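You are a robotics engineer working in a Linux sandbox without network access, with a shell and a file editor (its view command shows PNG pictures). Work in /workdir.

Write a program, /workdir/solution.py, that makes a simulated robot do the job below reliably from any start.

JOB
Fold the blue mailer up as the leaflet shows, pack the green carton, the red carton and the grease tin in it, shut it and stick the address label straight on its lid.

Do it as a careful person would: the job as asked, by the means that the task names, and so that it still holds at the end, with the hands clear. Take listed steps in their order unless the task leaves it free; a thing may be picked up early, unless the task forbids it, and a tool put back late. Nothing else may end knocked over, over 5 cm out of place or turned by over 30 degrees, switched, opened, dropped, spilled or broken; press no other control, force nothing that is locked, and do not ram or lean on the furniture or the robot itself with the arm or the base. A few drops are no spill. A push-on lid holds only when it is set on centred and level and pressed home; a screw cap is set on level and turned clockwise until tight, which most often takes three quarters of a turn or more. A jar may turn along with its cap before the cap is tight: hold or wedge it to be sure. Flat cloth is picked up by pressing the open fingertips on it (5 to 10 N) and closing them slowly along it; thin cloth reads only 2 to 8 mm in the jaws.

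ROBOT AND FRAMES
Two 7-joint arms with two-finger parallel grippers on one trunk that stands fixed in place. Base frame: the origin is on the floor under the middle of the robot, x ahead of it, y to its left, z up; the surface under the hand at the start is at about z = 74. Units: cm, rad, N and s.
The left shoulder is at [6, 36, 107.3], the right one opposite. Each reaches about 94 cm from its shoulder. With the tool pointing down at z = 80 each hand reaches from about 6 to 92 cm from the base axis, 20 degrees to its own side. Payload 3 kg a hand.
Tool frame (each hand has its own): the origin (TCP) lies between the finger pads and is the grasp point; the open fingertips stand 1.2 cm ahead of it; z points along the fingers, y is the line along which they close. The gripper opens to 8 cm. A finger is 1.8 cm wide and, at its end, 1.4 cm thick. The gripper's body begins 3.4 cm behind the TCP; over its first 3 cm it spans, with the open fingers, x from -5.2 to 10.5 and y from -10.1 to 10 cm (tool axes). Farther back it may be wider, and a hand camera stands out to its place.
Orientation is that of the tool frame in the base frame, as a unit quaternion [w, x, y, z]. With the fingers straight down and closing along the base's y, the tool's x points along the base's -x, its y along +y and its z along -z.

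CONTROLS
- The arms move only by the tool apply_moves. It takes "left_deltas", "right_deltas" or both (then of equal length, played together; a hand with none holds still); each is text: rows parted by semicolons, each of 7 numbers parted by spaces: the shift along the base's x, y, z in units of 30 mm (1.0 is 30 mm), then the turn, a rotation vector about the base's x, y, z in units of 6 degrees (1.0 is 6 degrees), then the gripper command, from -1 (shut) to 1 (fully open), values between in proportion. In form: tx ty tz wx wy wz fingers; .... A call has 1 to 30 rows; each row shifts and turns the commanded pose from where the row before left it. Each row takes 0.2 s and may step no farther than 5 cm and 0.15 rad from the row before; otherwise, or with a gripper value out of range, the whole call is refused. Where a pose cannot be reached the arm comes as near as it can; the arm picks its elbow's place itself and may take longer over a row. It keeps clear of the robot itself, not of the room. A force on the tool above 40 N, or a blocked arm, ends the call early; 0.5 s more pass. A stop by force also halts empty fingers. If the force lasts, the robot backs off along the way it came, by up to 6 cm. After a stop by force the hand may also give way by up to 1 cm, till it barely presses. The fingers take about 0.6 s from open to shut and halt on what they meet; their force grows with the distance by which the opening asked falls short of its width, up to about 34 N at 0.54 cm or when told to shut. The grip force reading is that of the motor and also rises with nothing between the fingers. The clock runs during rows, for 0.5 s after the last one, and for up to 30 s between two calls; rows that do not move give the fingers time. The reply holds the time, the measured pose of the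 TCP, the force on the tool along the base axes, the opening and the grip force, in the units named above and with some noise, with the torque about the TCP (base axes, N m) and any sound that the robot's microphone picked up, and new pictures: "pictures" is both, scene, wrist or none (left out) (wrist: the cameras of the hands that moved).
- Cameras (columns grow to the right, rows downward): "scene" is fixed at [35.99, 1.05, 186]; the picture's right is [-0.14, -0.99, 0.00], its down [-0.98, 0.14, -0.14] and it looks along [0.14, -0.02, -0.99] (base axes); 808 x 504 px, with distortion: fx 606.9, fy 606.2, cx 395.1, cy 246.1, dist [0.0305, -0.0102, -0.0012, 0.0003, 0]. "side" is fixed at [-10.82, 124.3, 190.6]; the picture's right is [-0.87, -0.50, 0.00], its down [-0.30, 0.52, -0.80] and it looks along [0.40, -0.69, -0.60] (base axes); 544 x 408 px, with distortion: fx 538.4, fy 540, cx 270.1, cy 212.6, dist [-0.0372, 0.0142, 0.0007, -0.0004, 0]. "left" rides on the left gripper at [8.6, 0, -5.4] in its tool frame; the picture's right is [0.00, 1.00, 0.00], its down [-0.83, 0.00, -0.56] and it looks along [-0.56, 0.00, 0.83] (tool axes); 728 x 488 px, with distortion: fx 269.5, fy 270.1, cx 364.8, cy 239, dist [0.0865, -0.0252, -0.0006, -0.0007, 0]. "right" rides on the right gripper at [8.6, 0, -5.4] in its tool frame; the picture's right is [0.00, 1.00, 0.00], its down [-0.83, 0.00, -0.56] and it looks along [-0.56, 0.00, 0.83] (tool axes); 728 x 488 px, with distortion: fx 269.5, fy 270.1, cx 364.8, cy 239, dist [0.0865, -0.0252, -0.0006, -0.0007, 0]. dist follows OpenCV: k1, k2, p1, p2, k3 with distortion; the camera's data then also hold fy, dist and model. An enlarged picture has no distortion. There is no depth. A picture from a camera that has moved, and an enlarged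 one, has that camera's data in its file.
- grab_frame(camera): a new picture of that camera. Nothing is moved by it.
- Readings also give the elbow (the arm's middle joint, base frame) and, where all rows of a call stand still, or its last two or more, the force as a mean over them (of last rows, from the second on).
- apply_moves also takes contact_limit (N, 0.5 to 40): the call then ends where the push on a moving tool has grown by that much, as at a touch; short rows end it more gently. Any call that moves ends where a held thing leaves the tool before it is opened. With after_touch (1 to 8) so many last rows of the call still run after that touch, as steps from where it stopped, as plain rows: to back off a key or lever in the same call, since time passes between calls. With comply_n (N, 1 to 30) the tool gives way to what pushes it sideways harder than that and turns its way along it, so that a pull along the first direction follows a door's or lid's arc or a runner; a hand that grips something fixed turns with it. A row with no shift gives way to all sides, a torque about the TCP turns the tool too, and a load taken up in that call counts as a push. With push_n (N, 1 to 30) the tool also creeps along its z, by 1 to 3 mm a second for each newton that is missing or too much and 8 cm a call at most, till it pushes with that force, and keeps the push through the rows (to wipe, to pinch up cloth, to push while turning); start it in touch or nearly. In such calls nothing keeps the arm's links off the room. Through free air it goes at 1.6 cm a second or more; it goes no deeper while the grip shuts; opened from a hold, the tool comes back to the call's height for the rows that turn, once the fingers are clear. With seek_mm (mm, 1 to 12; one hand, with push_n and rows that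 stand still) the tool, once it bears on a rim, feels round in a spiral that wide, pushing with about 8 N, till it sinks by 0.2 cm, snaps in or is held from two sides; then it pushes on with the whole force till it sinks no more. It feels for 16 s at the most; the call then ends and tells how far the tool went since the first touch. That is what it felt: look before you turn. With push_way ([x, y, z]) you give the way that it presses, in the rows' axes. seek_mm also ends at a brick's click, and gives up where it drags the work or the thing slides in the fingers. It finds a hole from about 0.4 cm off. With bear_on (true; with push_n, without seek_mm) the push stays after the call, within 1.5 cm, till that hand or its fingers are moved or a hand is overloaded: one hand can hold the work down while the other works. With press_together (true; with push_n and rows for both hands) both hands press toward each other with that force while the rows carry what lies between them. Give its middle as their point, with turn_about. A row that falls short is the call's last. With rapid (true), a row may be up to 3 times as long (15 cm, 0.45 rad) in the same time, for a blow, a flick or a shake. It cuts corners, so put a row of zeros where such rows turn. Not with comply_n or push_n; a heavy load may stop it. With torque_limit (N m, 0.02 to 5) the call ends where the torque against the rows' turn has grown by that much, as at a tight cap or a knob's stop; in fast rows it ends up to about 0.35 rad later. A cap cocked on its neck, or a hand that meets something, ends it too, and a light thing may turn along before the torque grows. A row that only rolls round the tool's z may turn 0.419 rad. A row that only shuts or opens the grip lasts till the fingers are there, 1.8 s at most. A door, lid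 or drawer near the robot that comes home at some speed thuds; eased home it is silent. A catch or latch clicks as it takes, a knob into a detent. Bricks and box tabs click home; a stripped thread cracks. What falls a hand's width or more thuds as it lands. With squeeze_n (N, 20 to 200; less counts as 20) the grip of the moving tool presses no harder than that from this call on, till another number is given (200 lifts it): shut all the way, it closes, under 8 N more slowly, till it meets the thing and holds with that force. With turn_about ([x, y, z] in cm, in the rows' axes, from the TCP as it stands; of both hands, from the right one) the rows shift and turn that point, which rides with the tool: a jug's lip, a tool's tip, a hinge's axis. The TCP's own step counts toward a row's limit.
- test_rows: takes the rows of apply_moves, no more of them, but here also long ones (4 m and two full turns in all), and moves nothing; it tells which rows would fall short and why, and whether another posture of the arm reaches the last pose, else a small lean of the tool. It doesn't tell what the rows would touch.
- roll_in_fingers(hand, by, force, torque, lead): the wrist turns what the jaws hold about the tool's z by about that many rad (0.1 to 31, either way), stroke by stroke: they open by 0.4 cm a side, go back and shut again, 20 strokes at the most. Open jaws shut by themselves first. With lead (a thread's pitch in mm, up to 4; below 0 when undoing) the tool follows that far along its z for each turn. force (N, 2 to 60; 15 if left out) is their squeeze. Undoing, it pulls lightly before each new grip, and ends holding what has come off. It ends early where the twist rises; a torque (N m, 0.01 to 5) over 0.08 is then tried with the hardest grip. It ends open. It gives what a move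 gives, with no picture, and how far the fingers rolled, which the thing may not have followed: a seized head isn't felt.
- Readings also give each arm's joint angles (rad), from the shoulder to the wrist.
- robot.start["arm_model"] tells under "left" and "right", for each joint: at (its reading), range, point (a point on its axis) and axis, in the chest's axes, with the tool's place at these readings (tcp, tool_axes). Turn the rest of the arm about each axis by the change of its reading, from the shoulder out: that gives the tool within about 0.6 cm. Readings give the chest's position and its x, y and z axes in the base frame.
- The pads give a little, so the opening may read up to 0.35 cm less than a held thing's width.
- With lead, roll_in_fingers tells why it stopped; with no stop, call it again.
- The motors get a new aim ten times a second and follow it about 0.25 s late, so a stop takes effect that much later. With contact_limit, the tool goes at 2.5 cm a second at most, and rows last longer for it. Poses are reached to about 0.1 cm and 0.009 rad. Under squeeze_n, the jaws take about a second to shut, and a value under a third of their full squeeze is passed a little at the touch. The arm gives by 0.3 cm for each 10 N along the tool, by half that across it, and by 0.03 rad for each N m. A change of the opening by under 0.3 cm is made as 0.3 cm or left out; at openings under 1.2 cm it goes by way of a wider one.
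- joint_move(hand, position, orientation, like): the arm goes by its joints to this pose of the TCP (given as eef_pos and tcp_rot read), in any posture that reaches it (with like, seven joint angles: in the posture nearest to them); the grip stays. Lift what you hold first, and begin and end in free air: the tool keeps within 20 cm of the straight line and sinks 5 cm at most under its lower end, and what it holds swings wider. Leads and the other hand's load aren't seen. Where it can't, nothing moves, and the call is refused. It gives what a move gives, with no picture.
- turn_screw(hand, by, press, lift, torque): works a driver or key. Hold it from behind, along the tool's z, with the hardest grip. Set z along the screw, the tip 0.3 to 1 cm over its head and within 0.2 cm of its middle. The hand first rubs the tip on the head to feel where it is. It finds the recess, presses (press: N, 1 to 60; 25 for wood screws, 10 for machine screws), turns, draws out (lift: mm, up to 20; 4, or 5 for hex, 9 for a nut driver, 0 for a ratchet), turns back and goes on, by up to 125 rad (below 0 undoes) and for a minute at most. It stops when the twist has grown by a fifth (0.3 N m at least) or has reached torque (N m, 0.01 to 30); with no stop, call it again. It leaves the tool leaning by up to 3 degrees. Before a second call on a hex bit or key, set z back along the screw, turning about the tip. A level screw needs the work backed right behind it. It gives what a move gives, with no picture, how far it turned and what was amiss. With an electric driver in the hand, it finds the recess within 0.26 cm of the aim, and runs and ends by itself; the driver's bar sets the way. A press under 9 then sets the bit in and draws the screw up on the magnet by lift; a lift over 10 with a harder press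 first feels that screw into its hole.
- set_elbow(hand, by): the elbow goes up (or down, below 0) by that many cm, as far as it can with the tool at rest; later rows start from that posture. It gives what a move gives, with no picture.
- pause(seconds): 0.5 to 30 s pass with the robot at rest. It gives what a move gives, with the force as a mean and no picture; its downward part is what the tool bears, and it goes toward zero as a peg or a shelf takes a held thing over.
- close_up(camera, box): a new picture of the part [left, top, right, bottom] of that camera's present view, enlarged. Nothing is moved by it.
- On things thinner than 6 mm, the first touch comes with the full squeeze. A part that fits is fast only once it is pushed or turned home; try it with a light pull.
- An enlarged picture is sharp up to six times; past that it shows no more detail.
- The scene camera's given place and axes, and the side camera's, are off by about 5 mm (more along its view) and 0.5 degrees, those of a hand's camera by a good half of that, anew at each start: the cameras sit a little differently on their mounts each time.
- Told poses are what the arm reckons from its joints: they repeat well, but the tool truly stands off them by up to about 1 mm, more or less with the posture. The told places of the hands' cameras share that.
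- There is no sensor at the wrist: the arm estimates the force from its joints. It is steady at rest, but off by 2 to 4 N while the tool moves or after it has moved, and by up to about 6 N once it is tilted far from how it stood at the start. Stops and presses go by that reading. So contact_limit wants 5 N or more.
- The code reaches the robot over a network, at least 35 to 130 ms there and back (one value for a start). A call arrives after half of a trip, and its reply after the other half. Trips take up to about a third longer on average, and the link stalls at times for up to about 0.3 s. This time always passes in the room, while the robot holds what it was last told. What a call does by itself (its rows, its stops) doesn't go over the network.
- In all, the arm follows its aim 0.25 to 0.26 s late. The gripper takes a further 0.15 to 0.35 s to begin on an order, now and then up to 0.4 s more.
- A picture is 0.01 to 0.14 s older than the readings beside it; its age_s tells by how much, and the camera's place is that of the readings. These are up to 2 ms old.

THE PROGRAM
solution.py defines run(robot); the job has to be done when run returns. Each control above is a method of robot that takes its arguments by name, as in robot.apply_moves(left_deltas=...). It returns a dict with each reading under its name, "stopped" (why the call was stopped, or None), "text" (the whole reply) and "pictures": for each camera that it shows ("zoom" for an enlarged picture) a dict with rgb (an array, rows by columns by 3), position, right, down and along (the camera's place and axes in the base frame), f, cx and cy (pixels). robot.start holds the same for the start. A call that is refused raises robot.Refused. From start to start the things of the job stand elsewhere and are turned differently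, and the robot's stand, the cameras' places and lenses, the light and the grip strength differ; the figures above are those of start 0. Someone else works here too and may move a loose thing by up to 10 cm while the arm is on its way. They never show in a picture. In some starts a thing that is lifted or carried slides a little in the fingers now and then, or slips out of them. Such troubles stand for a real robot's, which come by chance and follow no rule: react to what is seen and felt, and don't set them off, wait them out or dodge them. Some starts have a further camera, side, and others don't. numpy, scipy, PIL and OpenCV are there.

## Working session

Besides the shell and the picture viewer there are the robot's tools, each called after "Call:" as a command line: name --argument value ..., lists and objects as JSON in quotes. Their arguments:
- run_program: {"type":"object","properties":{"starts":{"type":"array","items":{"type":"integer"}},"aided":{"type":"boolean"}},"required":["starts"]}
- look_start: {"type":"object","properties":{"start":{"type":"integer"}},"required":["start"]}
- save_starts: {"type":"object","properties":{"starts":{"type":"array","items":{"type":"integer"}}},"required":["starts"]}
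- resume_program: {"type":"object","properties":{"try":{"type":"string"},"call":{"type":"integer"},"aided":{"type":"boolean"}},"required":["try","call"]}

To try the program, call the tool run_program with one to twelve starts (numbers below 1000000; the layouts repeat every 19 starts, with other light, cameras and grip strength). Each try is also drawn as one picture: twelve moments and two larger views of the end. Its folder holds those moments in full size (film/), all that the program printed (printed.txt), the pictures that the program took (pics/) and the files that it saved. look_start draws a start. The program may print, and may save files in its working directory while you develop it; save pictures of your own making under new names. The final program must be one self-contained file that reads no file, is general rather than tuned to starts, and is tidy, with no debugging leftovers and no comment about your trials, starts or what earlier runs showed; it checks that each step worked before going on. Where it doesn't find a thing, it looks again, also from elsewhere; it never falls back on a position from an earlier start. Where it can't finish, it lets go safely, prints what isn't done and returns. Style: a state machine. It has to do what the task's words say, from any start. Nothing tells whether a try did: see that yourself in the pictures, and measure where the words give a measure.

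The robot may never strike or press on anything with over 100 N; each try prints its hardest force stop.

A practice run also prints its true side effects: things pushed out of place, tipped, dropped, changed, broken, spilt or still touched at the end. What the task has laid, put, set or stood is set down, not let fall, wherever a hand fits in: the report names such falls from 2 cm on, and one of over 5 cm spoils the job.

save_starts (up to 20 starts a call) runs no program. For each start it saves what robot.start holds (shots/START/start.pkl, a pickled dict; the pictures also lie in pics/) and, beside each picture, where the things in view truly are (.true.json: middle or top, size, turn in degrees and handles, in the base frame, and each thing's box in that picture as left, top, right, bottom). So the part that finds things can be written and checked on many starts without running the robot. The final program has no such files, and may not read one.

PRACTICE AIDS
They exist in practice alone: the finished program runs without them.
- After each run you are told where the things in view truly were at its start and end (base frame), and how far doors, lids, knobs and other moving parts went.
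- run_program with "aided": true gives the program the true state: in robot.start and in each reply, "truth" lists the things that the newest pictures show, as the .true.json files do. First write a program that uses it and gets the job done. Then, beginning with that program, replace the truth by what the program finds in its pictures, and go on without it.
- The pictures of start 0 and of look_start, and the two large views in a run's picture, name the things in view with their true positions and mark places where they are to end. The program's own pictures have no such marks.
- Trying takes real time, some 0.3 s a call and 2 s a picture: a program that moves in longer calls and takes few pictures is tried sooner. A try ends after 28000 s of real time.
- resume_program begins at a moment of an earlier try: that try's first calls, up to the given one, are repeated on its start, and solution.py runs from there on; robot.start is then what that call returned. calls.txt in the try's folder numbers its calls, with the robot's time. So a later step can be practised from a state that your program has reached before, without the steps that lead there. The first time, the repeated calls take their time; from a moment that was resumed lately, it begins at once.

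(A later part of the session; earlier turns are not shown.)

View /workdir/v/m1.png

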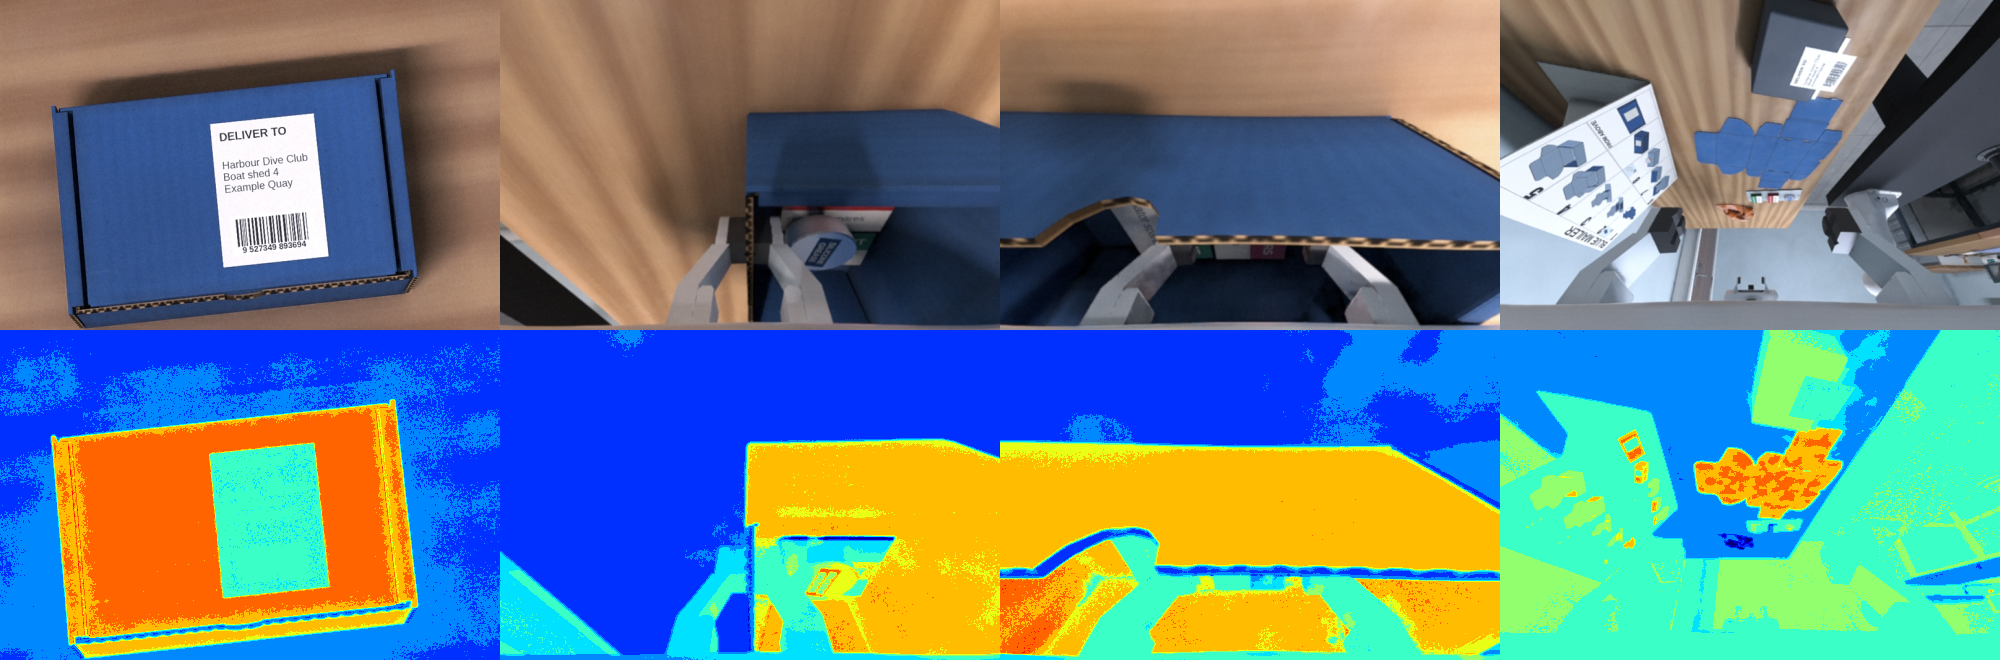

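```bash
cd /workdir; ls dev; wc -l dev/lib.py dev/geo.py dev/st.py; cat dev/lib.py; cat dev/geo.py
```

```text
b.sh
c1.py
d1.py
d2.py
e1.py
e10.py
e11.py
e12.py
e13.py
e14.py
e15.py
e16.py
e17.py
e18.py
e19.py
e2.py
e20.py
e21.py
e22.py
e23.py
e24.py
e25.py
e26.py
e27.py
e28.py
e29.py
e3.py
e30.py
e31.py
e32.py
e33.py
e34.py
e35.py
e36.py
e37.py
e38.py
e39.py
e4.py
e40.py
e5.py
e6.py
e7.py
e8.py
e9.py
geo.py
geo1.py
kin.py
last.sh
lay.py
layouts.py
lg.sh
lh.sh
lib.py
mont.py
p1.py
p2.py
p3.py
p4.py
p5.py
p6.py
plan.py
st.py
vis.py
  162 dev/lib.py
   98 dev/geo.py
  216 dev/st.py
  476 total
import re, numpy as np, json, cv2, time
from scipy.spatial.transform import Rotation as Rot
np.set_printoptions(precision=2,suppress=True,linewidth=200)
LOG=open('log.txt','w')
def log(*a):
    print(*a,file=LOG); LOG.flush()
def save(name,p):
    cv2.imwrite(name+'.png',p['rgb'][:,:,::-1])
    json.dump({k:(v.tolist() if hasattr(v,'tolist') else v) for k,v in p.items() if k!='rgb'},open(name+'.json','w'))
def q2R(q): return Rot.from_quat([q[1],q[2],q[3],q[0]]).as_matrix()
def R2q(R):
    q=Rot.from_matrix(R).as_quat(); return [float(q[3]),float(q[0]),float(q[1]),float(q[2])]
def rv(v): return Rot.from_rotvec(v).as_matrix()
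def Rx(d): return rv([np.radians(d),0,0])
def Ry(d): return rv([0,np.radians(d),0])
def Rz(d): return rv([0,0,np.radians(d)])
def unit(v): v=np.array(v,float); return v/np.linalg.norm(v)
def frame(z,x=None,y=None):
    z=unit(z)
    if x is not None:
        y=unit(np.cross(z,x)); x=np.cross(y,z)
    else:
        x=unit(np.cross(y,z)); y=np.cross(z,x)
    return np.array([x,y,z]).T
DOWN=np.array([[-1,0,0],[0,1,0],[0,0,-1.]])
A=lambda *a: np.array(a,float)
def split(R,h):
    z=R[:,2]; ax=np.cross([0,0,-1.],z); n=np.linalg.norm(ax); t=ax/max(n,1e-9)*np.arctan2(n,-z[2])
    Q=rv(-t)@R@DOWN.T
    c=np.radians(75 if h=='right' else -75)
    return A(t[0],t[1],(np.arctan2(Q[1,0],Q[0,0])-c+np.pi)%(2*np.pi)-np.pi+c)
def join(a): return rv([a[0],a[1],0])@rv([0,0,a[2]])@DOWN
class Halt(Exception): pass
class Bot:
    strict=True; joints=False
    def __init__(s,robot):
        s.r=robot; s.s=dict(robot.start); s.n=0
        s.cmd={h:s.pose(h) for h in('left','right')}
        s.g={h:(0 if s.s[h+'_grip_force']>12 else s.s[h+'_opening']) for h in('left','right')}
        s.truth={}
        s.upd(robot.start)
    def upd(s,r):
        s.s.update({k:v for k,v in r.items()})
        for t in r.get('truth') or []: s.truth[t['name']]=t
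    def pose(s,h): return np.array(s.s[h+'_eef_pos'],float),q2R(s.s[h+'_tcp_rot'])
    def call(s,name,**k):
        r=getattr(s.r,name)(**k); s.n+=1; s.upd(r); return r
    def move(s,step=3.0,ang=0.12,**k):
        """left=[(p,R,opening[,nrows]),...]"""
        paths={h:k.pop(h) for h in('left','right') if h in k}
        for h in paths:
            if isinstance(paths[h],tuple): paths[h]=[paths[h]]
        n=max(len(p) for p in paths.values())
        cur={h:s.cmd[h] for h in paths}; g=dict(s.g); seq={h:[] for h in paths}
        for i in range(n):
            m=1; tg={}
            for h,pa in paths.items():
                w=pa[min(i,len(pa)-1)]
                p=cur[h][0] if w[0] is None else np.array(w[0],float)
                R=cur[h][1] if len(w)<2 or w[1] is None else w[1]
                if len(w)>2 and w[2] is not None: g[h]=w[2]
                a0=split(cur[h][1],h); da=split(R,h)-a0
                wv=max(Rot.from_matrix(join(a0+da*(t+.05))@join(a0+da*t).T).magnitude() for t in(0,.5,.95))*20
                m=max(m,int(np.ceil(np.linalg.norm(p-cur[h][0])/step-1e-6)),int(np.ceil(np.linalg.norm(wv)/ang-1e-6)))
                if len(w)>3 and i<len(pa): m=max(m,w[3])
                tg[h]=(p,R,(a0,da))
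            for h,(p,R,wv) in tg.items():
                for j in range(1,m+1):
                    seq[h].append((cur[h][0]+(p-cur[h][0])*j/m, join(wv[0]+wv[1]*j/m), g[h]))
                cur[h]=(p,R)
        N=len(next(iter(seq.values())))
        a=-30
        while a+30<N:
            a+=30
            args=dict(k)
            for h in paths:
                p0,R0=s.cmd[h]; rows=[]
                for p,R,gg in seq[h][a:a+30]:
                    w=np.round(Rot.from_matrix(R@R0.T).as_rotvec(),4); R=rv(w)@R0; p=p0+np.round(p-p0,2)
                    rows.append(' '.join('%.5f'%x for x in list((p-p0)/3)+list(np.degrees(w)/6)+[min(1,max(-1,gg/4-1))]))
                    p0,R0=p,R; s.g[h]=gg
                s.cmd[h]=(p0,R0); args[h+'_deltas']=';'.join(rows)
            r=s.call('apply_moves',**args)
            ex=[l for l in r['text'].split('\n') if not l.startswith(('left_','right_','chest','clock','stopped','stops so far')) and 'joints allow' not in l]
            log('#%d t=%.1f'%(s.n,r['clock']),*['| %s e%.2f F%d,%d,%d o%.2f el%d,%d'%(h[0],np.linalg.norm(np.array(r[h+'_eef_pos'])-s.cmd[h][0]),*np.round(r[h+'_force']),r[h+'_opening'],*r[h+'_elbow'][:2])+(' j'+','.join('%.1f'%x for x in r[h+'_joint angles']) if s.joints else '') for h in paths],(r['stopped'] or '')[:95],*[e[-130:] for e in ex])
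            if 'left the tool' in (r['stopped'] or ''):
                for h in paths: s.cmd[h]=s.pose(h)
                a+=int(re.search(r'row (\d+)',r['stopped']).group(1))-31; continue
            s.bad=bool(r['stopped']) or 'out of reach' in r['text'] or any(np.linalg.norm(s.pose(h)[0]-s.cmd[h][0])>.45+.035*np.linalg.norm(r[h+'_force']) for h in paths)
            if s.bad:
                for h in paths: s.cmd[h]=s.pose(h)
                if s.strict and not k.get('contact_limit'): raise Halt()
                break
        return r
    def snap(s,cam,name=None):
        p=s.call('grab_frame',camera=cam)['pictures'][cam]
        if name: save(name,p)
        return p
    def zoom(s,cam,box,name=None):
        p=s.call('close_up',camera=cam,box=[int(x) for x in box])['pictures']['zoom']
        if name: save(name,p)
        return p
    def zoom_at(s,cam,P,rad,name=None):
        c=s.r.start['pictures'][cam] if cam in s.r.start.get('pictures',{}) and cam in('scene','side') else None
        if c is None:
            if cam in('scene','side'):
                if not hasattr(s,'c_'+cam): setattr(s,'c_'+cam,s.snap(cam))
                c=getattr(s,'c_'+cam)
            else:
                p,R=s.pose(cam); c=dict(position=p+R@A(8.6,0,-5.4),right=R@A(0,1,0),down=R@A(-.83,0,-.56),along=R@A(-.56,0,.83),f=269.5,cx=364.8,cy=239,rgb=np.zeros((488,728)))
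        d=np.array(P)-c['position']; z=d@c['along']; x=c['cx']+c['f']*(d@c['right'])/z; y=c['cy']+c['f']*(d@c['down'])/z; r=c['f']*rad/z
        H,W=c['rgb'].shape[:2]
        return s.zoom(cam,[max(0,x-r*1.4),max(0,y-r),min(W,x+r*1.4),min(H,y+r)],name)
PIV={'back wall':(0,5.66),'front wall':(0,-5.66),'left outer wall':(-9.83,0),'right outer wall':(9.83,0)}
FLAT={'back wall':(0,5.66),'front wall':(0,-5.66),'left outer wall':(-9.83,0),'right outer wall':(9.83,0),
 'left inner wall':(-17.41,0),'right inner wall':(17.41,0),'left wall top':(-16.73,0),'right wall top':(16.73,0),'lid':(0,12.59),'tuck flap':(0,23.53),
 'left back ear':(-9.48,9.19),'right back ear':(9.48,9.19),'left front ear':(-9.48,-9.19),'right front ear':(9.48,-9.19),'left lid wing':(-8.7,17.9),'right lid wing':(8.7,17.9)}
class Fr:
    def __init__(s,x,y,yaw,z=74.0): s.o=A(x,y,z); s.R=Rz(yaw); s.yaw=yaw
    def p(s,*a): return s.o+s.R@(A(*a) if len(a)==3 else np.array(a[0],float))
    def inv(s,p): return s.R.T@(np.array(p)-s.o)
    def tip(s,tip,R,g=None,n=1,off=(0,0,1.2)):
        """waypoint that puts the tool point off at tip (mailer frame)"""
        Rb=s.R@R
        return (s.p(tip)-Rb@A(*off),Rb,g,n)
def truth_frame(b,flat=False):
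    m=b.truth['blue mailer']; P=[(0,0)]; Q=[m['centre'][:2]]
    for n,uv in (FLAT if flat else PIV).items():
        t=b.truth.get('blue mailer '+n)
        if t: P.append(uv); Q.append(t['pivot'][:2])
    P=np.array(P,float);Q=np.array(Q,float); a=P-P.mean(0); c=Q-Q.mean(0)
    w=30.0
    yaw=np.degrees(np.arctan2((a[:,0]*c[:,1]-a[:,1]*c[:,0]).sum()+w*np.sin(np.radians(m['yaw'])),(a*c).sum()+w*np.cos(np.radians(m['yaw']))))
    o=Q.mean(0)-Rz(yaw)[:2,:2]@P.mean(0)
    return Fr(o[0],o[1],yaw)
SHORT={'back wall':'B','front wall':'F','left outer wall':'Lo','right outer wall':'Ro','left inner wall':'Li','right inner wall':'Ri','left wall top':'Lt','right wall top':'Rt','lid':'lid','tuck flap':'tuck','left back ear':'LB','right back ear':'RB','left front ear':'LF','right front ear':'RF','left lid wing':'Lw','right lid wing':'Rw'}
def state(b,cams=('scene',),name=None,tag=''):
    b.truth={}
    for c in cams: b.snap(c,name and name+'_'+c)
    m=b.truth.get('blue mailer')
    log('   STATE',tag,name or '',m and (m['centre'],m['yaw'],m['tilt']),' '.join('%s=%g'%(SHORT[n],b.truth['blue mailer '+n]['now']) for n in SHORT if 'blue mailer '+n in b.truth and abs(b.truth['blue mailer '+n]['now'])>0.4))
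# hand orientations in the mailer frame, named for the side that the camera stands on
def H(cam,lean=(0,0)):
    x={'F':A(0,-1,0),'B':A(0,1,0),'L':A(-1,0,0),'R':A(1,0,0)}[cam]
    R=frame(A(0,0,-1),x=x)
    return Ry(lean[0])@Rx(-lean[1])@R
def tipof(b,M,h,off=(0,0,1.2)): return M.inv(b.pose(h)[0]+b.pose(h)[1]@A(*off))
def angs(b): return ' '.join('%s=%g'%(SHORT[n],b.truth['blue mailer '+n]['now']) for n in SHORT if 'blue mailer '+n in b.truth and abs(b.truth['blue mailer '+n]['now'])>0.4)
def peek(b,cam,name=None,tag='',at=None,rad=10):
    b.truth={}
    if at is None: b.snap(cam,name)
    else: b.zoom_at(cam,at,rad,name)
    m=b.truth.get('blue mailer')
    log('      >>',name or '',tag,m and (m['centre'],m['yaw'],m['tilt']),angs(b))
sin=lambda d: np.sin(np.radians(d))
cos=lambda d: np.cos(np.radians(d))

def run(robot):
    b=Bot(robot)
    try: main(b)
    except Halt:
        log('HALT'); peek(b,'scene','halt')
# ---- panel model (flat coordinates, cm)
CARD=.3
def _mir(P): return [(-u,v) for u,v in P]
def _sym(P): return P+_mir(P)[::-1]
PANEL={'floor':(None,None,None,_sym([(9.83,-5.66),(9.83,5.66)])),
 'F':('floor',(0,-5.66),(0,-1),_sym([(9.58,-5.66),(9.58,-12.56)])),
 'B':('floor',(0,5.66),(0,1),_sym([(9.58,5.66),(9.58,12.6)])),
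 'lid':('B',(0,12.59),(0,1),_sym([(8.8,12.59),(8.8,23.58)])),
 'tuck':('lid',(0,23.53),(0,1),_sym([(8.26,23.53),(8.26,27.7),(7.6,29.2),(6.1,29.88)]))}
for _s,_n in((1,'R'),(-1,'L')):
    _m=(lambda P:P) if _s>0 else _mir
    PANEL[_n+'o']=('floor',(9.83*_s,0),(_s,0),_m([(9.83,-5.8),(16.85,-5.8),(16.85,5.8),(9.83,5.8)]))
    PANEL[_n+'t']=(_n+'o',(16.73*_s,0),(_s,0),_m([(16.73,-5.42),(17.41,-5.4),(17.41,5.4),(16.73,5.42)]))
    PANEL[_n+'i']=(_n+'t',(17.41*_s,0),(_s,0),_m([(17.41,-5.4),(24.16,-5.1),(24.16,5.1),(17.41,5.4)]))
    PANEL[_n+'F']=('F',(9.48*_s,0),(_s,0),_m([(9.48,-12.38),(12.3,-12.2),(14.8,-10.8),(14.8,-6.35),(14.35,-5.96),(9.48,-5.96)]))
    PANEL[_n+'B']=('B',(9.48*_s,0),(_s,0),_m([(9.48,12.38),(12.3,12.2),(14.8,10.8),(14.8,6.35),(14.35,5.96),(9.48,5.96)]))
    PANEL[_n+'w']=('lid',(8.7*_s,0),(_s,0),_m([(8.7,12.83),(9.7,12.95),(10.7,13.35),(11.8,14.05),(12.9,15.1),(13.9,16.3),(14.72,17.5),(14.72,20.8),(8.7,22.93)]))
UP=A(0,0,1)
def placed(name,ang):
    """R,t that take flat coordinates of this panel to the mailer frame"""
    par,piv,out,_=PANEL[name]
    if par is None: return np.eye(3),np.zeros(3)
    R,t=placed(par,ang); p=A(*piv,CARD/2)
    Q=rv(np.cross(A(*out,0),UP)*np.radians(ang.get(name,0)))
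    return R@Q,t+R@(p-Q@p)
def spot(name,ang,u,v,z=0):
    R,t=placed(name,ang); return R@A(u,v,z)+t
def finger_pts(g,sides):
    z=np.arange(1.28,-2.6,-.1)
    hx=np.interp(-z,[-1.28,-.93,.67,2.57],[.55,.87,.87,1.0]); th=np.interp(-z,[.67,2.57],[1.45,2.8])
    return np.array([[sx*hx[i],s*(g/2+k*th[i]),z[i]] for i in range(len(z)) for s in sides for sx in(-1,1) for k in(0,1)])
def touch(name,ang,R,g,sides,w,r,L,gap=0):
    """TCP (mailer frame) at which the fingers touch the outer face; the tip's nearest corner is r from the hinge, its middle at w along it"""
    _,piv,out,_=PANEL[name]; out=A(*out,0); al=np.abs(np.cross(out,UP))
    Q,t=placed(name,ang); P=finger_pts(g,sides)@R.T@Q   # flat coordinates, relative to the TCP
    n=4*len(sides); pr=A(*piv,0)@out
    rad=P@out; a=r-rad[:n].min(); rad=rad+a
    p=out*(pr+a)+al*(w-(P[:n]@al).mean()); ext=np.array(PANEL[name][3])@al[:2]; k=(P+p)@al
    p=p-UP*(P[(rad<=L)&(k>=ext.min())&(k<=ext.max()),2].max()+gap)
    return Q@p+t
def hand_pts(g):
    def box(x,y,z,s=.6):
        G=np.stack(np.meshgrid(*[np.linspace(a,b,max(2,int((b-a)/s)+1)) for a,b in(x,y,z)],indexing='ij'),-1)
        m=np.ones(G.shape[:3],bool); m[1:-1,1:-1,1:-1]=False; return G[m]
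    a=np.linspace(0,6.28,40)
    return {'finger':finger_pts(g,(1,-1)),'body':box((-2.2,2.2),(-10.2,10.2),(-11,-3.4)),'block':box((-5.3,-2.2),(-1.5,1.5),(-9.2,-4.6)),
      'cam':np.vstack([box((7.4,11.1),(-2.2,2.2),(-9.5,-6.3)),box((8.5,9.8),(-2.2,2.2),(-6.3,-5.2)),box((2,8),(-1,1),(-11.5,-9.5))]),
      'link7':np.array([[4.6*np.cos(t),4.6*np.sin(t),z] for t in a for z in np.arange(-26,-11,1.)])}
def dist_panel(name,ang,P):
    R,t=placed(name,ang); q=(P-t)@R; poly=np.array(PANEL[name][3]); a=poly; e=np.roll(poly,-1,0)-a
    d=q[:,None,:2]-a; k=np.clip((d*e).sum(-1)/(e*e).sum(-1),0,1); de=np.linalg.norm(d-k[...,None]*e,axis=-1).min(1)
    cr=e[:,0]*d[...,1]-e[:,1]*d[...,0]; ins=(cr>=0).all(1)|(cr<=0).all(1)
    return np.hypot(np.where(ins,0,de),np.maximum(0,np.abs(q[:,2]-.15)-.15))
def clear(p,R,g,ang,lim=1.0):
    out=[]
    for part,P in hand_pts(g).items():
        P=P@R.T+p
        if P[:,2].min()<lim and part!='finger': out.append('%s-table %.1f'%(part,P[:,2].min()))
        for n in PANEL:
            d=dist_panel(n,ang,P).min()
            if d<lim: out.append('%s-%s %.1f'%(part,n,d))
    return ' '.join(out)
def hand(az,lean=0,roll=0):
    """tool down, camera toward azimuth az (0 = +u, -90 = front); lean toward the camera; roll leans toward az+90"""
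    return Rz(az)@Rx(-roll)@Ry(lean)@frame(A(0,0,-1),x=A(1,0,0))
def wp(M,p,R,g=None,n=1): return (M.p(p),M.R@R,g,n)
def down(f,z0,zend): # slow approach
    n=int(np.ceil((z0+.4-zend)/.05))
    return [f(z0+3),f(z0+.9),f(z0+.4,3),f(z0+.4,1),f(zend,n)]
def apart(w1,w2):
    from scipy.spatial import cKDTree
    a=hand_pts(w1[2]); c=hand_pts(w2[2]); best=(99,)
    for n,P in a.items():
        T=cKDTree(P@w1[1].T+w1[0])
        for m,Q in c.items():
            best=min(best,(round(T.query(Q@w2[1].T+w2[0])[0].min(),1),n,m))
    return best
def extent(w):
    P=np.vstack(list(hand_pts(w[2]).values()))@w[1].T+w[0]
    return 'u<%.1f(z<8) u<%.1f(z<3)'%(max(P[P[:,2]<8,0],default=0),max(P[P[:,2]<3,0],default=0))
def tilt(az,out=0,front=0):
    """tool down, camera toward az; the hand leans toward +u by out and toward the front by front"""
    return rv(np.radians([front,out,0]))@hand(az)
def room(p,R,g,ang,names,skip=()):
    best=(9,'')
    for part,P in hand_pts(g).items():
        P=P@R.T+p
        if part!='finger':
            m=P[:,0]>25.5
            if m.any(): best=min(best,(P[m,2].min()-2.4,part+'-goods'))
            best=min(best,(P[:,2].min(),part+'-table'))
        for n in names:
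            if (part,n) not in skip: best=min(best,(dist_panel(n,ang,P).min(),part+'-'+n))
    return best
_hp=hand_pts; _HP={}
def hand_pts(g):
    if g not in _HP: _HP[g]=_hp(g)
    return _HP[g]
```

```bash
cd /workdir; cat dev/st.py
```

```text
EDGES={0:28.5,1:25.5,2:38,3:24,4:29.5,5:29,6:43.5,7:34,8:40,9:29,10:40,11:25.5,12:39.5,13:39.5,14:34.5,15:39,16:34,17:34.5,18:40}
CENTRES=[(46.0,2.7),(43.3,-1),(50.7,-6.4),(35.5,7.5),(41.6,-3.1),(46.9,9.5),(56.3,16.5),(51,11.7),(56.4,8.1),(46,3.1),(56.6,-2.1),(38,4.2),(55.1,-4.8),(52.3,-2),(51.8,-2.1),(58.1,-3),(47.3,5.5),(46.3,6.4),(51.8,-6.1)]
class Fm:
    def __init__(s,x,y,yaw,side=1,z=74.0):
        s.o=A(x,y,z); s.yaw=yaw; s.s=side; s.R=Rz(yaw)@np.diag([side,1,1]); s.T=np.diag([1,side,1])
        s.work,s.aid=('right','left') if side>0 else ('left','right')
    def side(s,side): return Fm(s.o[0],s.o[1],s.yaw,side,s.o[2])
    def p(s,*a): return s.o+s.R@(A(*a) if len(a)==3 else np.array(a[0],float))
    def inv(s,p): return s.R.T@(np.array(p)-s.o)
    def wp(s,w): return (s.p(w[0]),s.R@w[1]@s.T)+tuple(w[2:])
def tip(p,R,g=None,n=1,off=(0,0,1.28)): return (np.array(p,float)-R@A(*off),R,g,n)
def go(b,M,work=None,aid=None,**k):
    for h,ws in ((M.work,work),(M.aid,aid)):
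        if ws is not None: k[h]=[M.wp(w) for w in ([ws] if isinstance(ws,tuple) else ws)]
    return b.move(**k)
def where(b,M,h,off=(0,0,1.28)):
    p,R=b.pose(h); return M.inv(p+R@M.T@A(*off))
HOME={'left':(A(62,46,98),Rz(-90)@hand(180)),'right':(A(62,-46,98),Rz(-90)@hand(0))}
def park(b,*hs):
    hs=hs or ('left','right')
    b.move(**{h:HOME[h] for h in hs},step=4.5,ang=.14)
    for h in hs:
        j=b.s[h+'_joint angles']
        if abs(j[2])>.3 or abs(j[4])>.3:
            r=b.call('joint_move',hand=h,position=list(HOME[h][0]),orientation=R2q(HOME[h][1]),like=[-.2,.25,0,2.1,0,.8,-1.75])
            log('joint_move t=%.1f'%r['clock'],h,np.array(j),np.array(r[h+'_joint angles']),np.array(r[h+'_eef_pos'])-b.cmd[h][0])
def find(b,side=1,name=None,flat=False):
    b.truth={}; b.snap('scene',name); F=truth_frame(b,flat)
    log('   FIND',F.o,round(F.yaw,1),angs(b))
    return Fm(F.o[0],F.o[1],F.yaw,side)
def push_to_edge(b,M,edge):
    need=(M.p(6.5,-12.56,0)[0]-edge+3.2)/M.R[0,1]
    log('need',need)
    if need<.7: return
    off=(0,1.45,1.28)
    f=lambda s,v,z,n=1: tip((18.5*s,v,z),hand(90+90*s),0,n,(0,-1.45*s,1.28))
    f=lambda s,v,z,n=1: tip((18.5*s,v+1.45,z),hand(90-90*s),0,n)
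    go(b,M,f(1,6.5,10),f(-1,6.5,10))
    go(b,M,down(lambda z,n=1:f(1,6.5,z,n),0,-.15),down(lambda z,n=1:f(-1,6.5,z,n),0,-.15))
    z=[where(b,M,h)[2]+.07 for h in(M.work,M.aid)]; log(z)
    n=int(need/.4)+3
    go(b,M,*[[f(s,6.5,zz,2),f(s,5.35-need,zz,n),f(s,6-need,.3,2),f(s,6-need,10)] for s,zz in zip((1,-1),z)])
def press(b,M,u,v,az,lean,depth=.45,g=8,z=.3,**k):
    R=hand(az,lean); d=A(cos(az),sin(az),0); off=((.55 if lean<5 else .85)*np.sign(lean),0,1.28); z0=z-.15*(abs(lean)>5)
    f=lambda zz,n=1: tip(A(u,v,zz)+d*np.sign(lean)*.25*min(0,zz-z0),R,g,n,off)
    go(b,M,aid=[f(12)],**k)
    go(b,M,aid=down(f,z0,z0-.15-depth))
    return [f(z0+.5,3),f(12)]
def front_wall(b,M):
    up=press(b,M,-2.5,1.9,90,22,work=tip((6.5,-16,6),hand(-90,17),0))
    def f(t,ln,r,n=3,gap=0):
        R=hand(-90,ln); return (touch('F',{'F':t},R,0,(1,-1),6.5,r,6.9,gap),R,0,n)
    R=hand(-90,17)
    e=lambda t,d,n=3,back=0: tip(A(6.5,-5.66-6.9*cos(t)-back,6.9*sin(t)),R,0,n,(-.87,0,1.28-d))
    go(b,M,[e(0,-3,1,2),e(0,1.9,2,1),e(0,1.9,2,.3),e(8,1.7,4),e(20,1.45,3),e(30,1.25),e(45,1.0)]); peek(b,M.aid)
    go(b,M,[e(60,1.2)]+[f(t,ln,5.5,3) for t,ln in ((75,22),(90,25),(110,30),(125,30),(135,30))]+[f(t,30,3.9/-cos(t),3) for t in (140,146,152)]); peek(b,M.aid)
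    b.call('pause',seconds=15)
    go(b,M,[f(t,ln,5.2,2) for t,ln in ((135,30),(120,30),(100,25),(85,20),(70,15))]+[tip((8,-10,12),hand(-90,5))])
    go(b,M,tip((16,-5,18),hand(-45)),up)
    peek(b,M.aid,None,'rest')
def grip_pose(F,lean=25,u=-6.0,r=5.5):
    R=Rx(90-F)@hand(180,lean)
    return spot('F',{'F':F},u,-5.66-r,.15),R
def grip_front(b,M,F,lean=25,u=-6.0,**k):
    p,R=grip_pose(F,lean,u)
    go(b,M,aid=[(p+A(0,0,9),R,4)],**k)
    go(b,M,aid=[(p+A(0,0,3),R,4),(p,R,4,3),(p,R,0,5)])
    return p,R
def carry(b,M,N,p,R,h=3.5):
    go(b,M,aid=(p+A(0,0,h),R,0,4))
    go(b,N,aid=[(p+A(0,0,h),R,0),(p+A(0,0,.5),R,0,3),(p,R,0,4)],step=2,ang=.06)
def let_go(b,M,p,R,**k):
    go(b,M,aid=(p,R,3.5)); peek(b,'scene')
    go(b,M,aid=[(p-R[:,2]*3,R,3.5,3),(p+A(0,0,9),R,3.5)],**k)
def turned(w,Q,c,d=(0,0,0)):
    c=np.array(c,float); return (c+Q@(w[0]-c)+A(*d),Q@w[1])+tuple(w[2:])
def swing(p,R,t,F0,F,n=2):
    """grip on the front wall with the floor raised by t about the back crease"""
    w=turned((p,R,0,n),Rx(F0-F),(0,-5.66,.15))
    return turned(w,Rx(-t),(0,5.66,.15))
def elbow(b,*hs):
    for h in hs:
        r=b.call('set_elbow',hand=h,by=40); log('elbow t=%.1f'%r['clock'],h,r[h+'_elbow'],np.array(r[h+'_joint angles']),np.array(r[h+'_eef_pos'])-b.cmd[h][0])
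def back_crease(b,M,p,R,F0=81):
    up=press(b,M.side(-M.s),-6.5,9.3,90,22,g=3)
    sw=lambda ts: [swing(p,R,t,F0,F0-t*.35) for t in ts]
    go(b,M,aid=sw((5,12,20,30,40,50,60,70,77,83))); peek(b,'scene','L')
    b.call('pause',seconds=10)
    go(b,M,aid=sw((72,60,50,44)))
    go(b,M.side(-M.s),aid=up+[tip((-20,18,25),hand(180),0)])
    go(b,M,aid=sw((35,25,15,5,0))); peek(b,'scene','Lrest')
def back_wall(b,M,p,R):
    W=hand(0,12)
    def f(t,n=2,r=4.0,gap=0):
        return (touch('tuck',{'B':t,'lid':np.interp(t,(40,80),(0,12)),'tuck':3},W,0,(1,-1),3,r,6.35,gap),W,0,n)
    go(b,M,[tip((8,27,24),W,0),f(36,2,5,1),f(42,3,5)])
    let_go(b,M,p,R)
    up=press(b,M,-20.5,0,180,10,depth=.6); peek(b,'scene','held2')
    for ts in((50,60,70,85),(95,105,115),(125,132,137)):
        go(b,M,[f(t,r=np.interp(t,(42,90),(5,3.6))) for t in ts]); peek(b,M.aid)
    b.call('pause',seconds=15); peek(b,'scene','over')
    go(b,M,[f(t) for t in (125,110,95,80,70,62)]+[tip((6,17,28),W)])
    go(b,M,tip((24,10,28),hand(0)),up); peek(b,'scene','rest')
def ears(b,M,F=81,B=79):
    def f(e,n=2,gap=0):
        az,out,fr,w,r,dB=[np.interp(e,(0,20,35,50,65,90,120,140),x) for x in((-5,-30,-52,-75,-92,-103,-108,-108),(28,26,21,15,10,6,2,0),(3,10,12,12,12,14,16,18),(8.8,8.8,9.2,9.6,9.8,10,10,10),(4,4,4,4,3.9,3.8,3.8,3.8),(2,9,10,10,8,3,-1,-4))]
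        R=tilt(az,out,fr); return (touch('RB',{'B':B+dB*(B<85),'RB':e},R,8,(1,),w,r,5.3,gap),R,8,n)
    w=f(0,3,1.2)
    go(b,M,[(w[0]+A(7,0,12),w[1],8),(w[0]+A(4,0,2),w[1],8),w]); peek(b,'scene','e0')
    go(b,M,[f(e) for e in (0,20,35,50,65,90,110,125,140,146)]); peek(b,M.aid,'e2')
    b.call('pause',seconds=5)
    w=f(72)
    go(b,M,[f(110),f(90),w,(w[0]+A(1,-4,8),hand(-90),8)]); peek(b,M.aid,'e3')
    R=hand(-90)
    f=lambda e,n=2,gap=0: (touch('RF',{'F':F,'RF':e},R,8,(1,),-9.0,3.3,5.3,gap),R,8,n)
    w=f(-12,3,.8)
    go(b,M,[(w[0]+A(0,0,7),R,8),w]+[f(e) for e in (-12,0,20,40,60,80,100,120,140)]); peek(b,M.aid,'e4')
    b.call('pause',seconds=5)
    w=f(65)
    go(b,M,[f(110),f(85),w,(w[0]+A(1,0,12),R,8)]); peek(b,M.aid,'e5')
def side_wall(b,M,p,R,first=True):
    def f(o,fo,ro,r,g=0,n=2,gap=0):
        W=hand(-90,0,ro); return (touch('Ri',{'Ro':o,'Rt':fo/2,'Ri':fo/2},W,g,(1,),0,r,6.75,gap),W,g,n)
    if first: lift=lambda k,n=2: turned((p,R,0,n),Rx(12*max(k,0))@Ry(-4*max(k,0)),p,(0,0,7*k))
    else: lift=lambda k,n=2: turned((p,R,0,n),Ry(-4*max(k,0)),p,(0,0,4.6*k))
    W=hand(-90,0,30); e=lambda u,z,n=2: tip((u,-1,z),W,0,n,(0,1.45,1.28))
    go(b,M,e(28,16),[lift(.3,3),lift(1,5)]); peek(b,'scene','s0'); log(b.truth.get('blue mailer %s inner wall'%M.work))
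    go(b,M,[e(26,3.8),e(23.5,3.7,5)]); peek(b,M.work,'s1')
    go(b,M,[e(23.3,3.7,3),e(22.9,3.7,3),e(22.4,3.7,3),e(22.0,3.7,3)],[lift(k) for k in (.6,.3,.1,-.02)]); peek(b,M.work,'s2')
    go(b,M,[f(*a) for a in((32,14,28,4.8),(42,14,25,4.8),(52,14,25,4.8),(65,14,25,4.8),(78,14,20,4.7),(90,15,15,4.5))]); peek(b,M.work,'s3')
    go(b,M,f(90,20,15,4.5,5.4,5))
    go(b,M,[f(90,fo,15,4.7,5.4) for fo in (35,50,65,80)]); peek(b,M.work,'s4')
    if first:
        go(b,M,aid=(p,R,3.5))
        go(b,M,aid=[(p-R[:,2]*3,R,3.5,3),(p+A(-6,0,12),R,3.5)])
        W=hand(180,15)
        g=lambda t,n=2,d=0: tip(spot('Lw',{'B':t},-13,18.8)+A(0,1.45+d,0),W,0,n)
        w=g(66,2,2)
        go(b,M,aid=[(w[0]+A(-7,-12,6),W,0),(w[0]+A(-7,0,2),W,0),w])
        go(b,M,aid=[g(t,3) for t in (70,80,88,90)]); peek(b,M.work,'a2')
    def o(u,z,ro,g,n=3): return tip((u,0,z),hand(-90,0,ro),g,n,(0,-g/2,1.28))
    go(b,M,[o(10.6,6.2,15,5.4),o(10.4,4.5,12,5.4)]); peek(b,M.work,'s5')
    go(b,M,[o(10.3,3.1,0,5.4,4)]); peek(b,M.work,'s6')
    go(b,M,[o(10.1,3.2,0,g) for g in (4.6,3.8,3,2.2)]); peek(b,M.work,'s7')
    lock(b,M)
def lock(b,M):
    sh=lambda t: peek(b,M.work,None,t)
    def o(ro,w,g=0,n=3): return tip((10.0,0,3.2+2.2*(ro<0)),hand(-90,0,ro),g,n,(0,-w/2,1.28-2.2*(ro<0)))
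    go(b,M,o(0,1.6)); sh('shut')
    for ro in (3,5,7,9):
        go(b,M,o(ro,1.0)); sh('roll %d'%ro)
        if b.s[M.work+'_opening']<1.0: break
    go(b,M,[o(0,.92)]+[o(-ro,(.92+2.2*sin(ro))/cos(ro)) for ro in (5,10,15)]); sh('in')
    go(b,M,o(-15,1.5,3.2)); sh('open')
    go(b,M,[tip((9.5,0,4.5),hand(-90),4.5,3),tip((10,-2,14),hand(-90),4.5)]); sh('up')
def pack(b,M,name,u,v,z,off,depth):
    h='left'; b.truth={}; b.snap('scene'); t=b.truth[name]; c=np.array(t['centre']); top=c[2]+.8
    yaw=t['yaw'] if off else 0
    yaw=(yaw+110)%180-110
    R=Rz(yaw)@DOWN; P=A(c[0],c[1],top-depth+1.28)+R[:,0]*off
    up=lambda d: P+A(0,0,d)
    b.move(left=[(up(16),R,6.2)],step=4.5,ang=.14)
    b.move(left=[(up(3),R,6.2),(P,R,6.2,4),(P,R,4.3,5)]); log('grip',b.s['left_opening'],b.s['left_grip_force'])
    W=hand(-90); f=lambda zz,n=1,g=4.3: tip((u,v-off,zz),W,g,n)
    M=M.side(-1); u=-u
    b.move(left=[(up(2),R,4.3,3),(up(10),R,4.3)])
    go(b,M,[tip((u,-4,12),W,4.3),f(10),f(z+1),f(z,4)]); peek(b,'left',name[:3]+'1')
    go(b,M,[f(z,4,5.6)]); peek(b,'left',name[:3]+'2'); log(b.truth.get(name))
    go(b,M,[f(z+3,3,5.6),f(9,1,5.6),tip((u,-4,14),W,5.6)])
def anchor(b,M,**k):
    p,R=grip_pose(89.5,0,-5,5.7)
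    go(b,M,aid=[(p+A(-12,-7,14),R,3.4),(p+A(0,-5,6),R,3.4),(p+A(0,-.5,3.5),R,3.4)],step=4,**k)
    go(b,M,aid=[(p+A(0,-.5,0),R,3.4,4),(p,R,3.4,2),(p,R,0,5)])
    return [(p,R,3.4,4),(p+A(0,-.8,0),R,3.4),(p+A(0,-.8,3.5),R,3.4),(p+A(0,-7,5),R,3.4),(p+A(-12,-7,14),R,3.4)]
def wing(b,M,top=160):
    def f(e,n=2,gap=0):
        az,out,fr=[np.interp(e,(0,30,60,90,120,160),x) for x in((-55,-70,-90,-95,-97,-97),(12,9,5,0,0,0),(0,3,6,10,15,22))]
        R=tilt(az,out,fr); return (touch('Rw',{'B':89.5,'Rw':e},R,8,(1,),18.8,4.4,6.02,gap),R,8,n)
    w=f(0,3,1)
    go(b,M,[(w[0]+A(7,0,8),w[1],8),(w[0]+A(4,0,2),w[1],8),w],step=4); peek(b,M.aid)
    go(b,M,[f(e) for e in (0,10,20,30)]); peek(b,M.aid)
    go(b,M,[f(e) for e in (45,60,75,90,105,120,140,150,top)]); peek(b,M.aid,'w'+M.work[0])
    b.call('pause',seconds=8)
    w=f(80)
    go(b,M,[f(135),f(110),w,(w[0]+A(4,-2,8),hand(-90),8)]); peek(b,M.aid)
def tuck(b,M,top=50):
    def f(t,g=0,n=2,d=0):
        R=Rx(t)@hand(0); return (spot('tuck',{'B':89.5,'tuck':t},5,28.6+d,.15),R,g,n)
    go(b,M,[(A(16,3,30),hand(-30),4),f(0,4,1,5),f(0,4,3),f(0,0,5)]); peek(b,M.aid)
    for ts in ((8,16),(24,32),(40,top)):
        go(b,M,[f(t) for t in ts]); peek(b,M.aid)
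    b.call('pause',seconds=3)
    go(b,M,[f(40),f(28),f(25,4,4),f(25,4,2,4)]); peek(b,M.aid,'t1')
def cap(lid,tk,d,n=2,u=0,slack=0):
    h=spot('lid',{'B':89.5,'lid':lid},u,23.53,.15); a=180.5-lid-tk; c=lid-.5
    vf=h[1]-min(d/cos(a),6.35)*sin(a)-.15/cos(a); vr=h[1]+d*sin(c)/cos(c)+.15/cos(c)+slack
    return tip((u,(vf+vr)/2,h[2]-d),hand(0),vr-vf,n)
def refind(b,M,name=None):
    b.truth={}; b.snap(M.work,name); b.snap('scene'); F=truth_frame(b); log('   REFIND',F.o,round(F.yaw,1),angs(b)); return Fm(F.o[0],F.o[1],F.yaw,M.s)
def nose(b,M):
    R=hand(0); g=6.3
    f=lambda t,n=2,dz=0: tip(spot('tuck',{'B':89.5,'lid':np.interp(t,(25,45,90),(0,2,5)),'tuck':t},0,29.88,0)+A(0,0,dz),R,g,n,(0,g/2+.9,1.28))
    go(b,M,[f(25,1,5),f(25,2,1),f(25,3,.2)]); peek(b,M.work)
    go(b,M,[f(t) for t in (30,38,46)]); peek(b,M.work)
    go(b,M,[f(t) for t in (58,70,82)]); peek(b,M.work,'t2')
    go(b,M,[cap(4,t,5.2*-cos(t+3.5),3,slack=s) for t,s in ((100,.8),(115,.6),(128,.4),(140,.2))]); peek(b,M.work,'t3')
    go(b,M,[cap(3,142,4.3,3)])
def close(b,M):
    M=refind(b,M); d=4.68
    for ls in ((3,6,9,12),(16,20,25),(30,35,40)):
        go(b,M,[cap(l,142-l*.5,d-l*.006,3) for l in ls]); M=refind(b,M,'c%d'%ls[-1])
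    go(b,M,[cap(48,120,4.2,3),cap(54,118,4,3)]); peek(b,M.work,'c54')
    go(b,M,[cap(60,113,3.5,3),cap(66,108,2.8,3),cap(71,104,2.3,3)]); peek(b,M.work,'c71')
    R=hand(0); f=lambda z,n=3: tip((0,-2.1,z),R,8,n)
    go(b,M,[f(8.3),f(7.8),f(7.35)]); peek(b,M.work,'c90')
    go(b,M,[f(8.5),f(16)]); peek(b,M.work,'c91')
```

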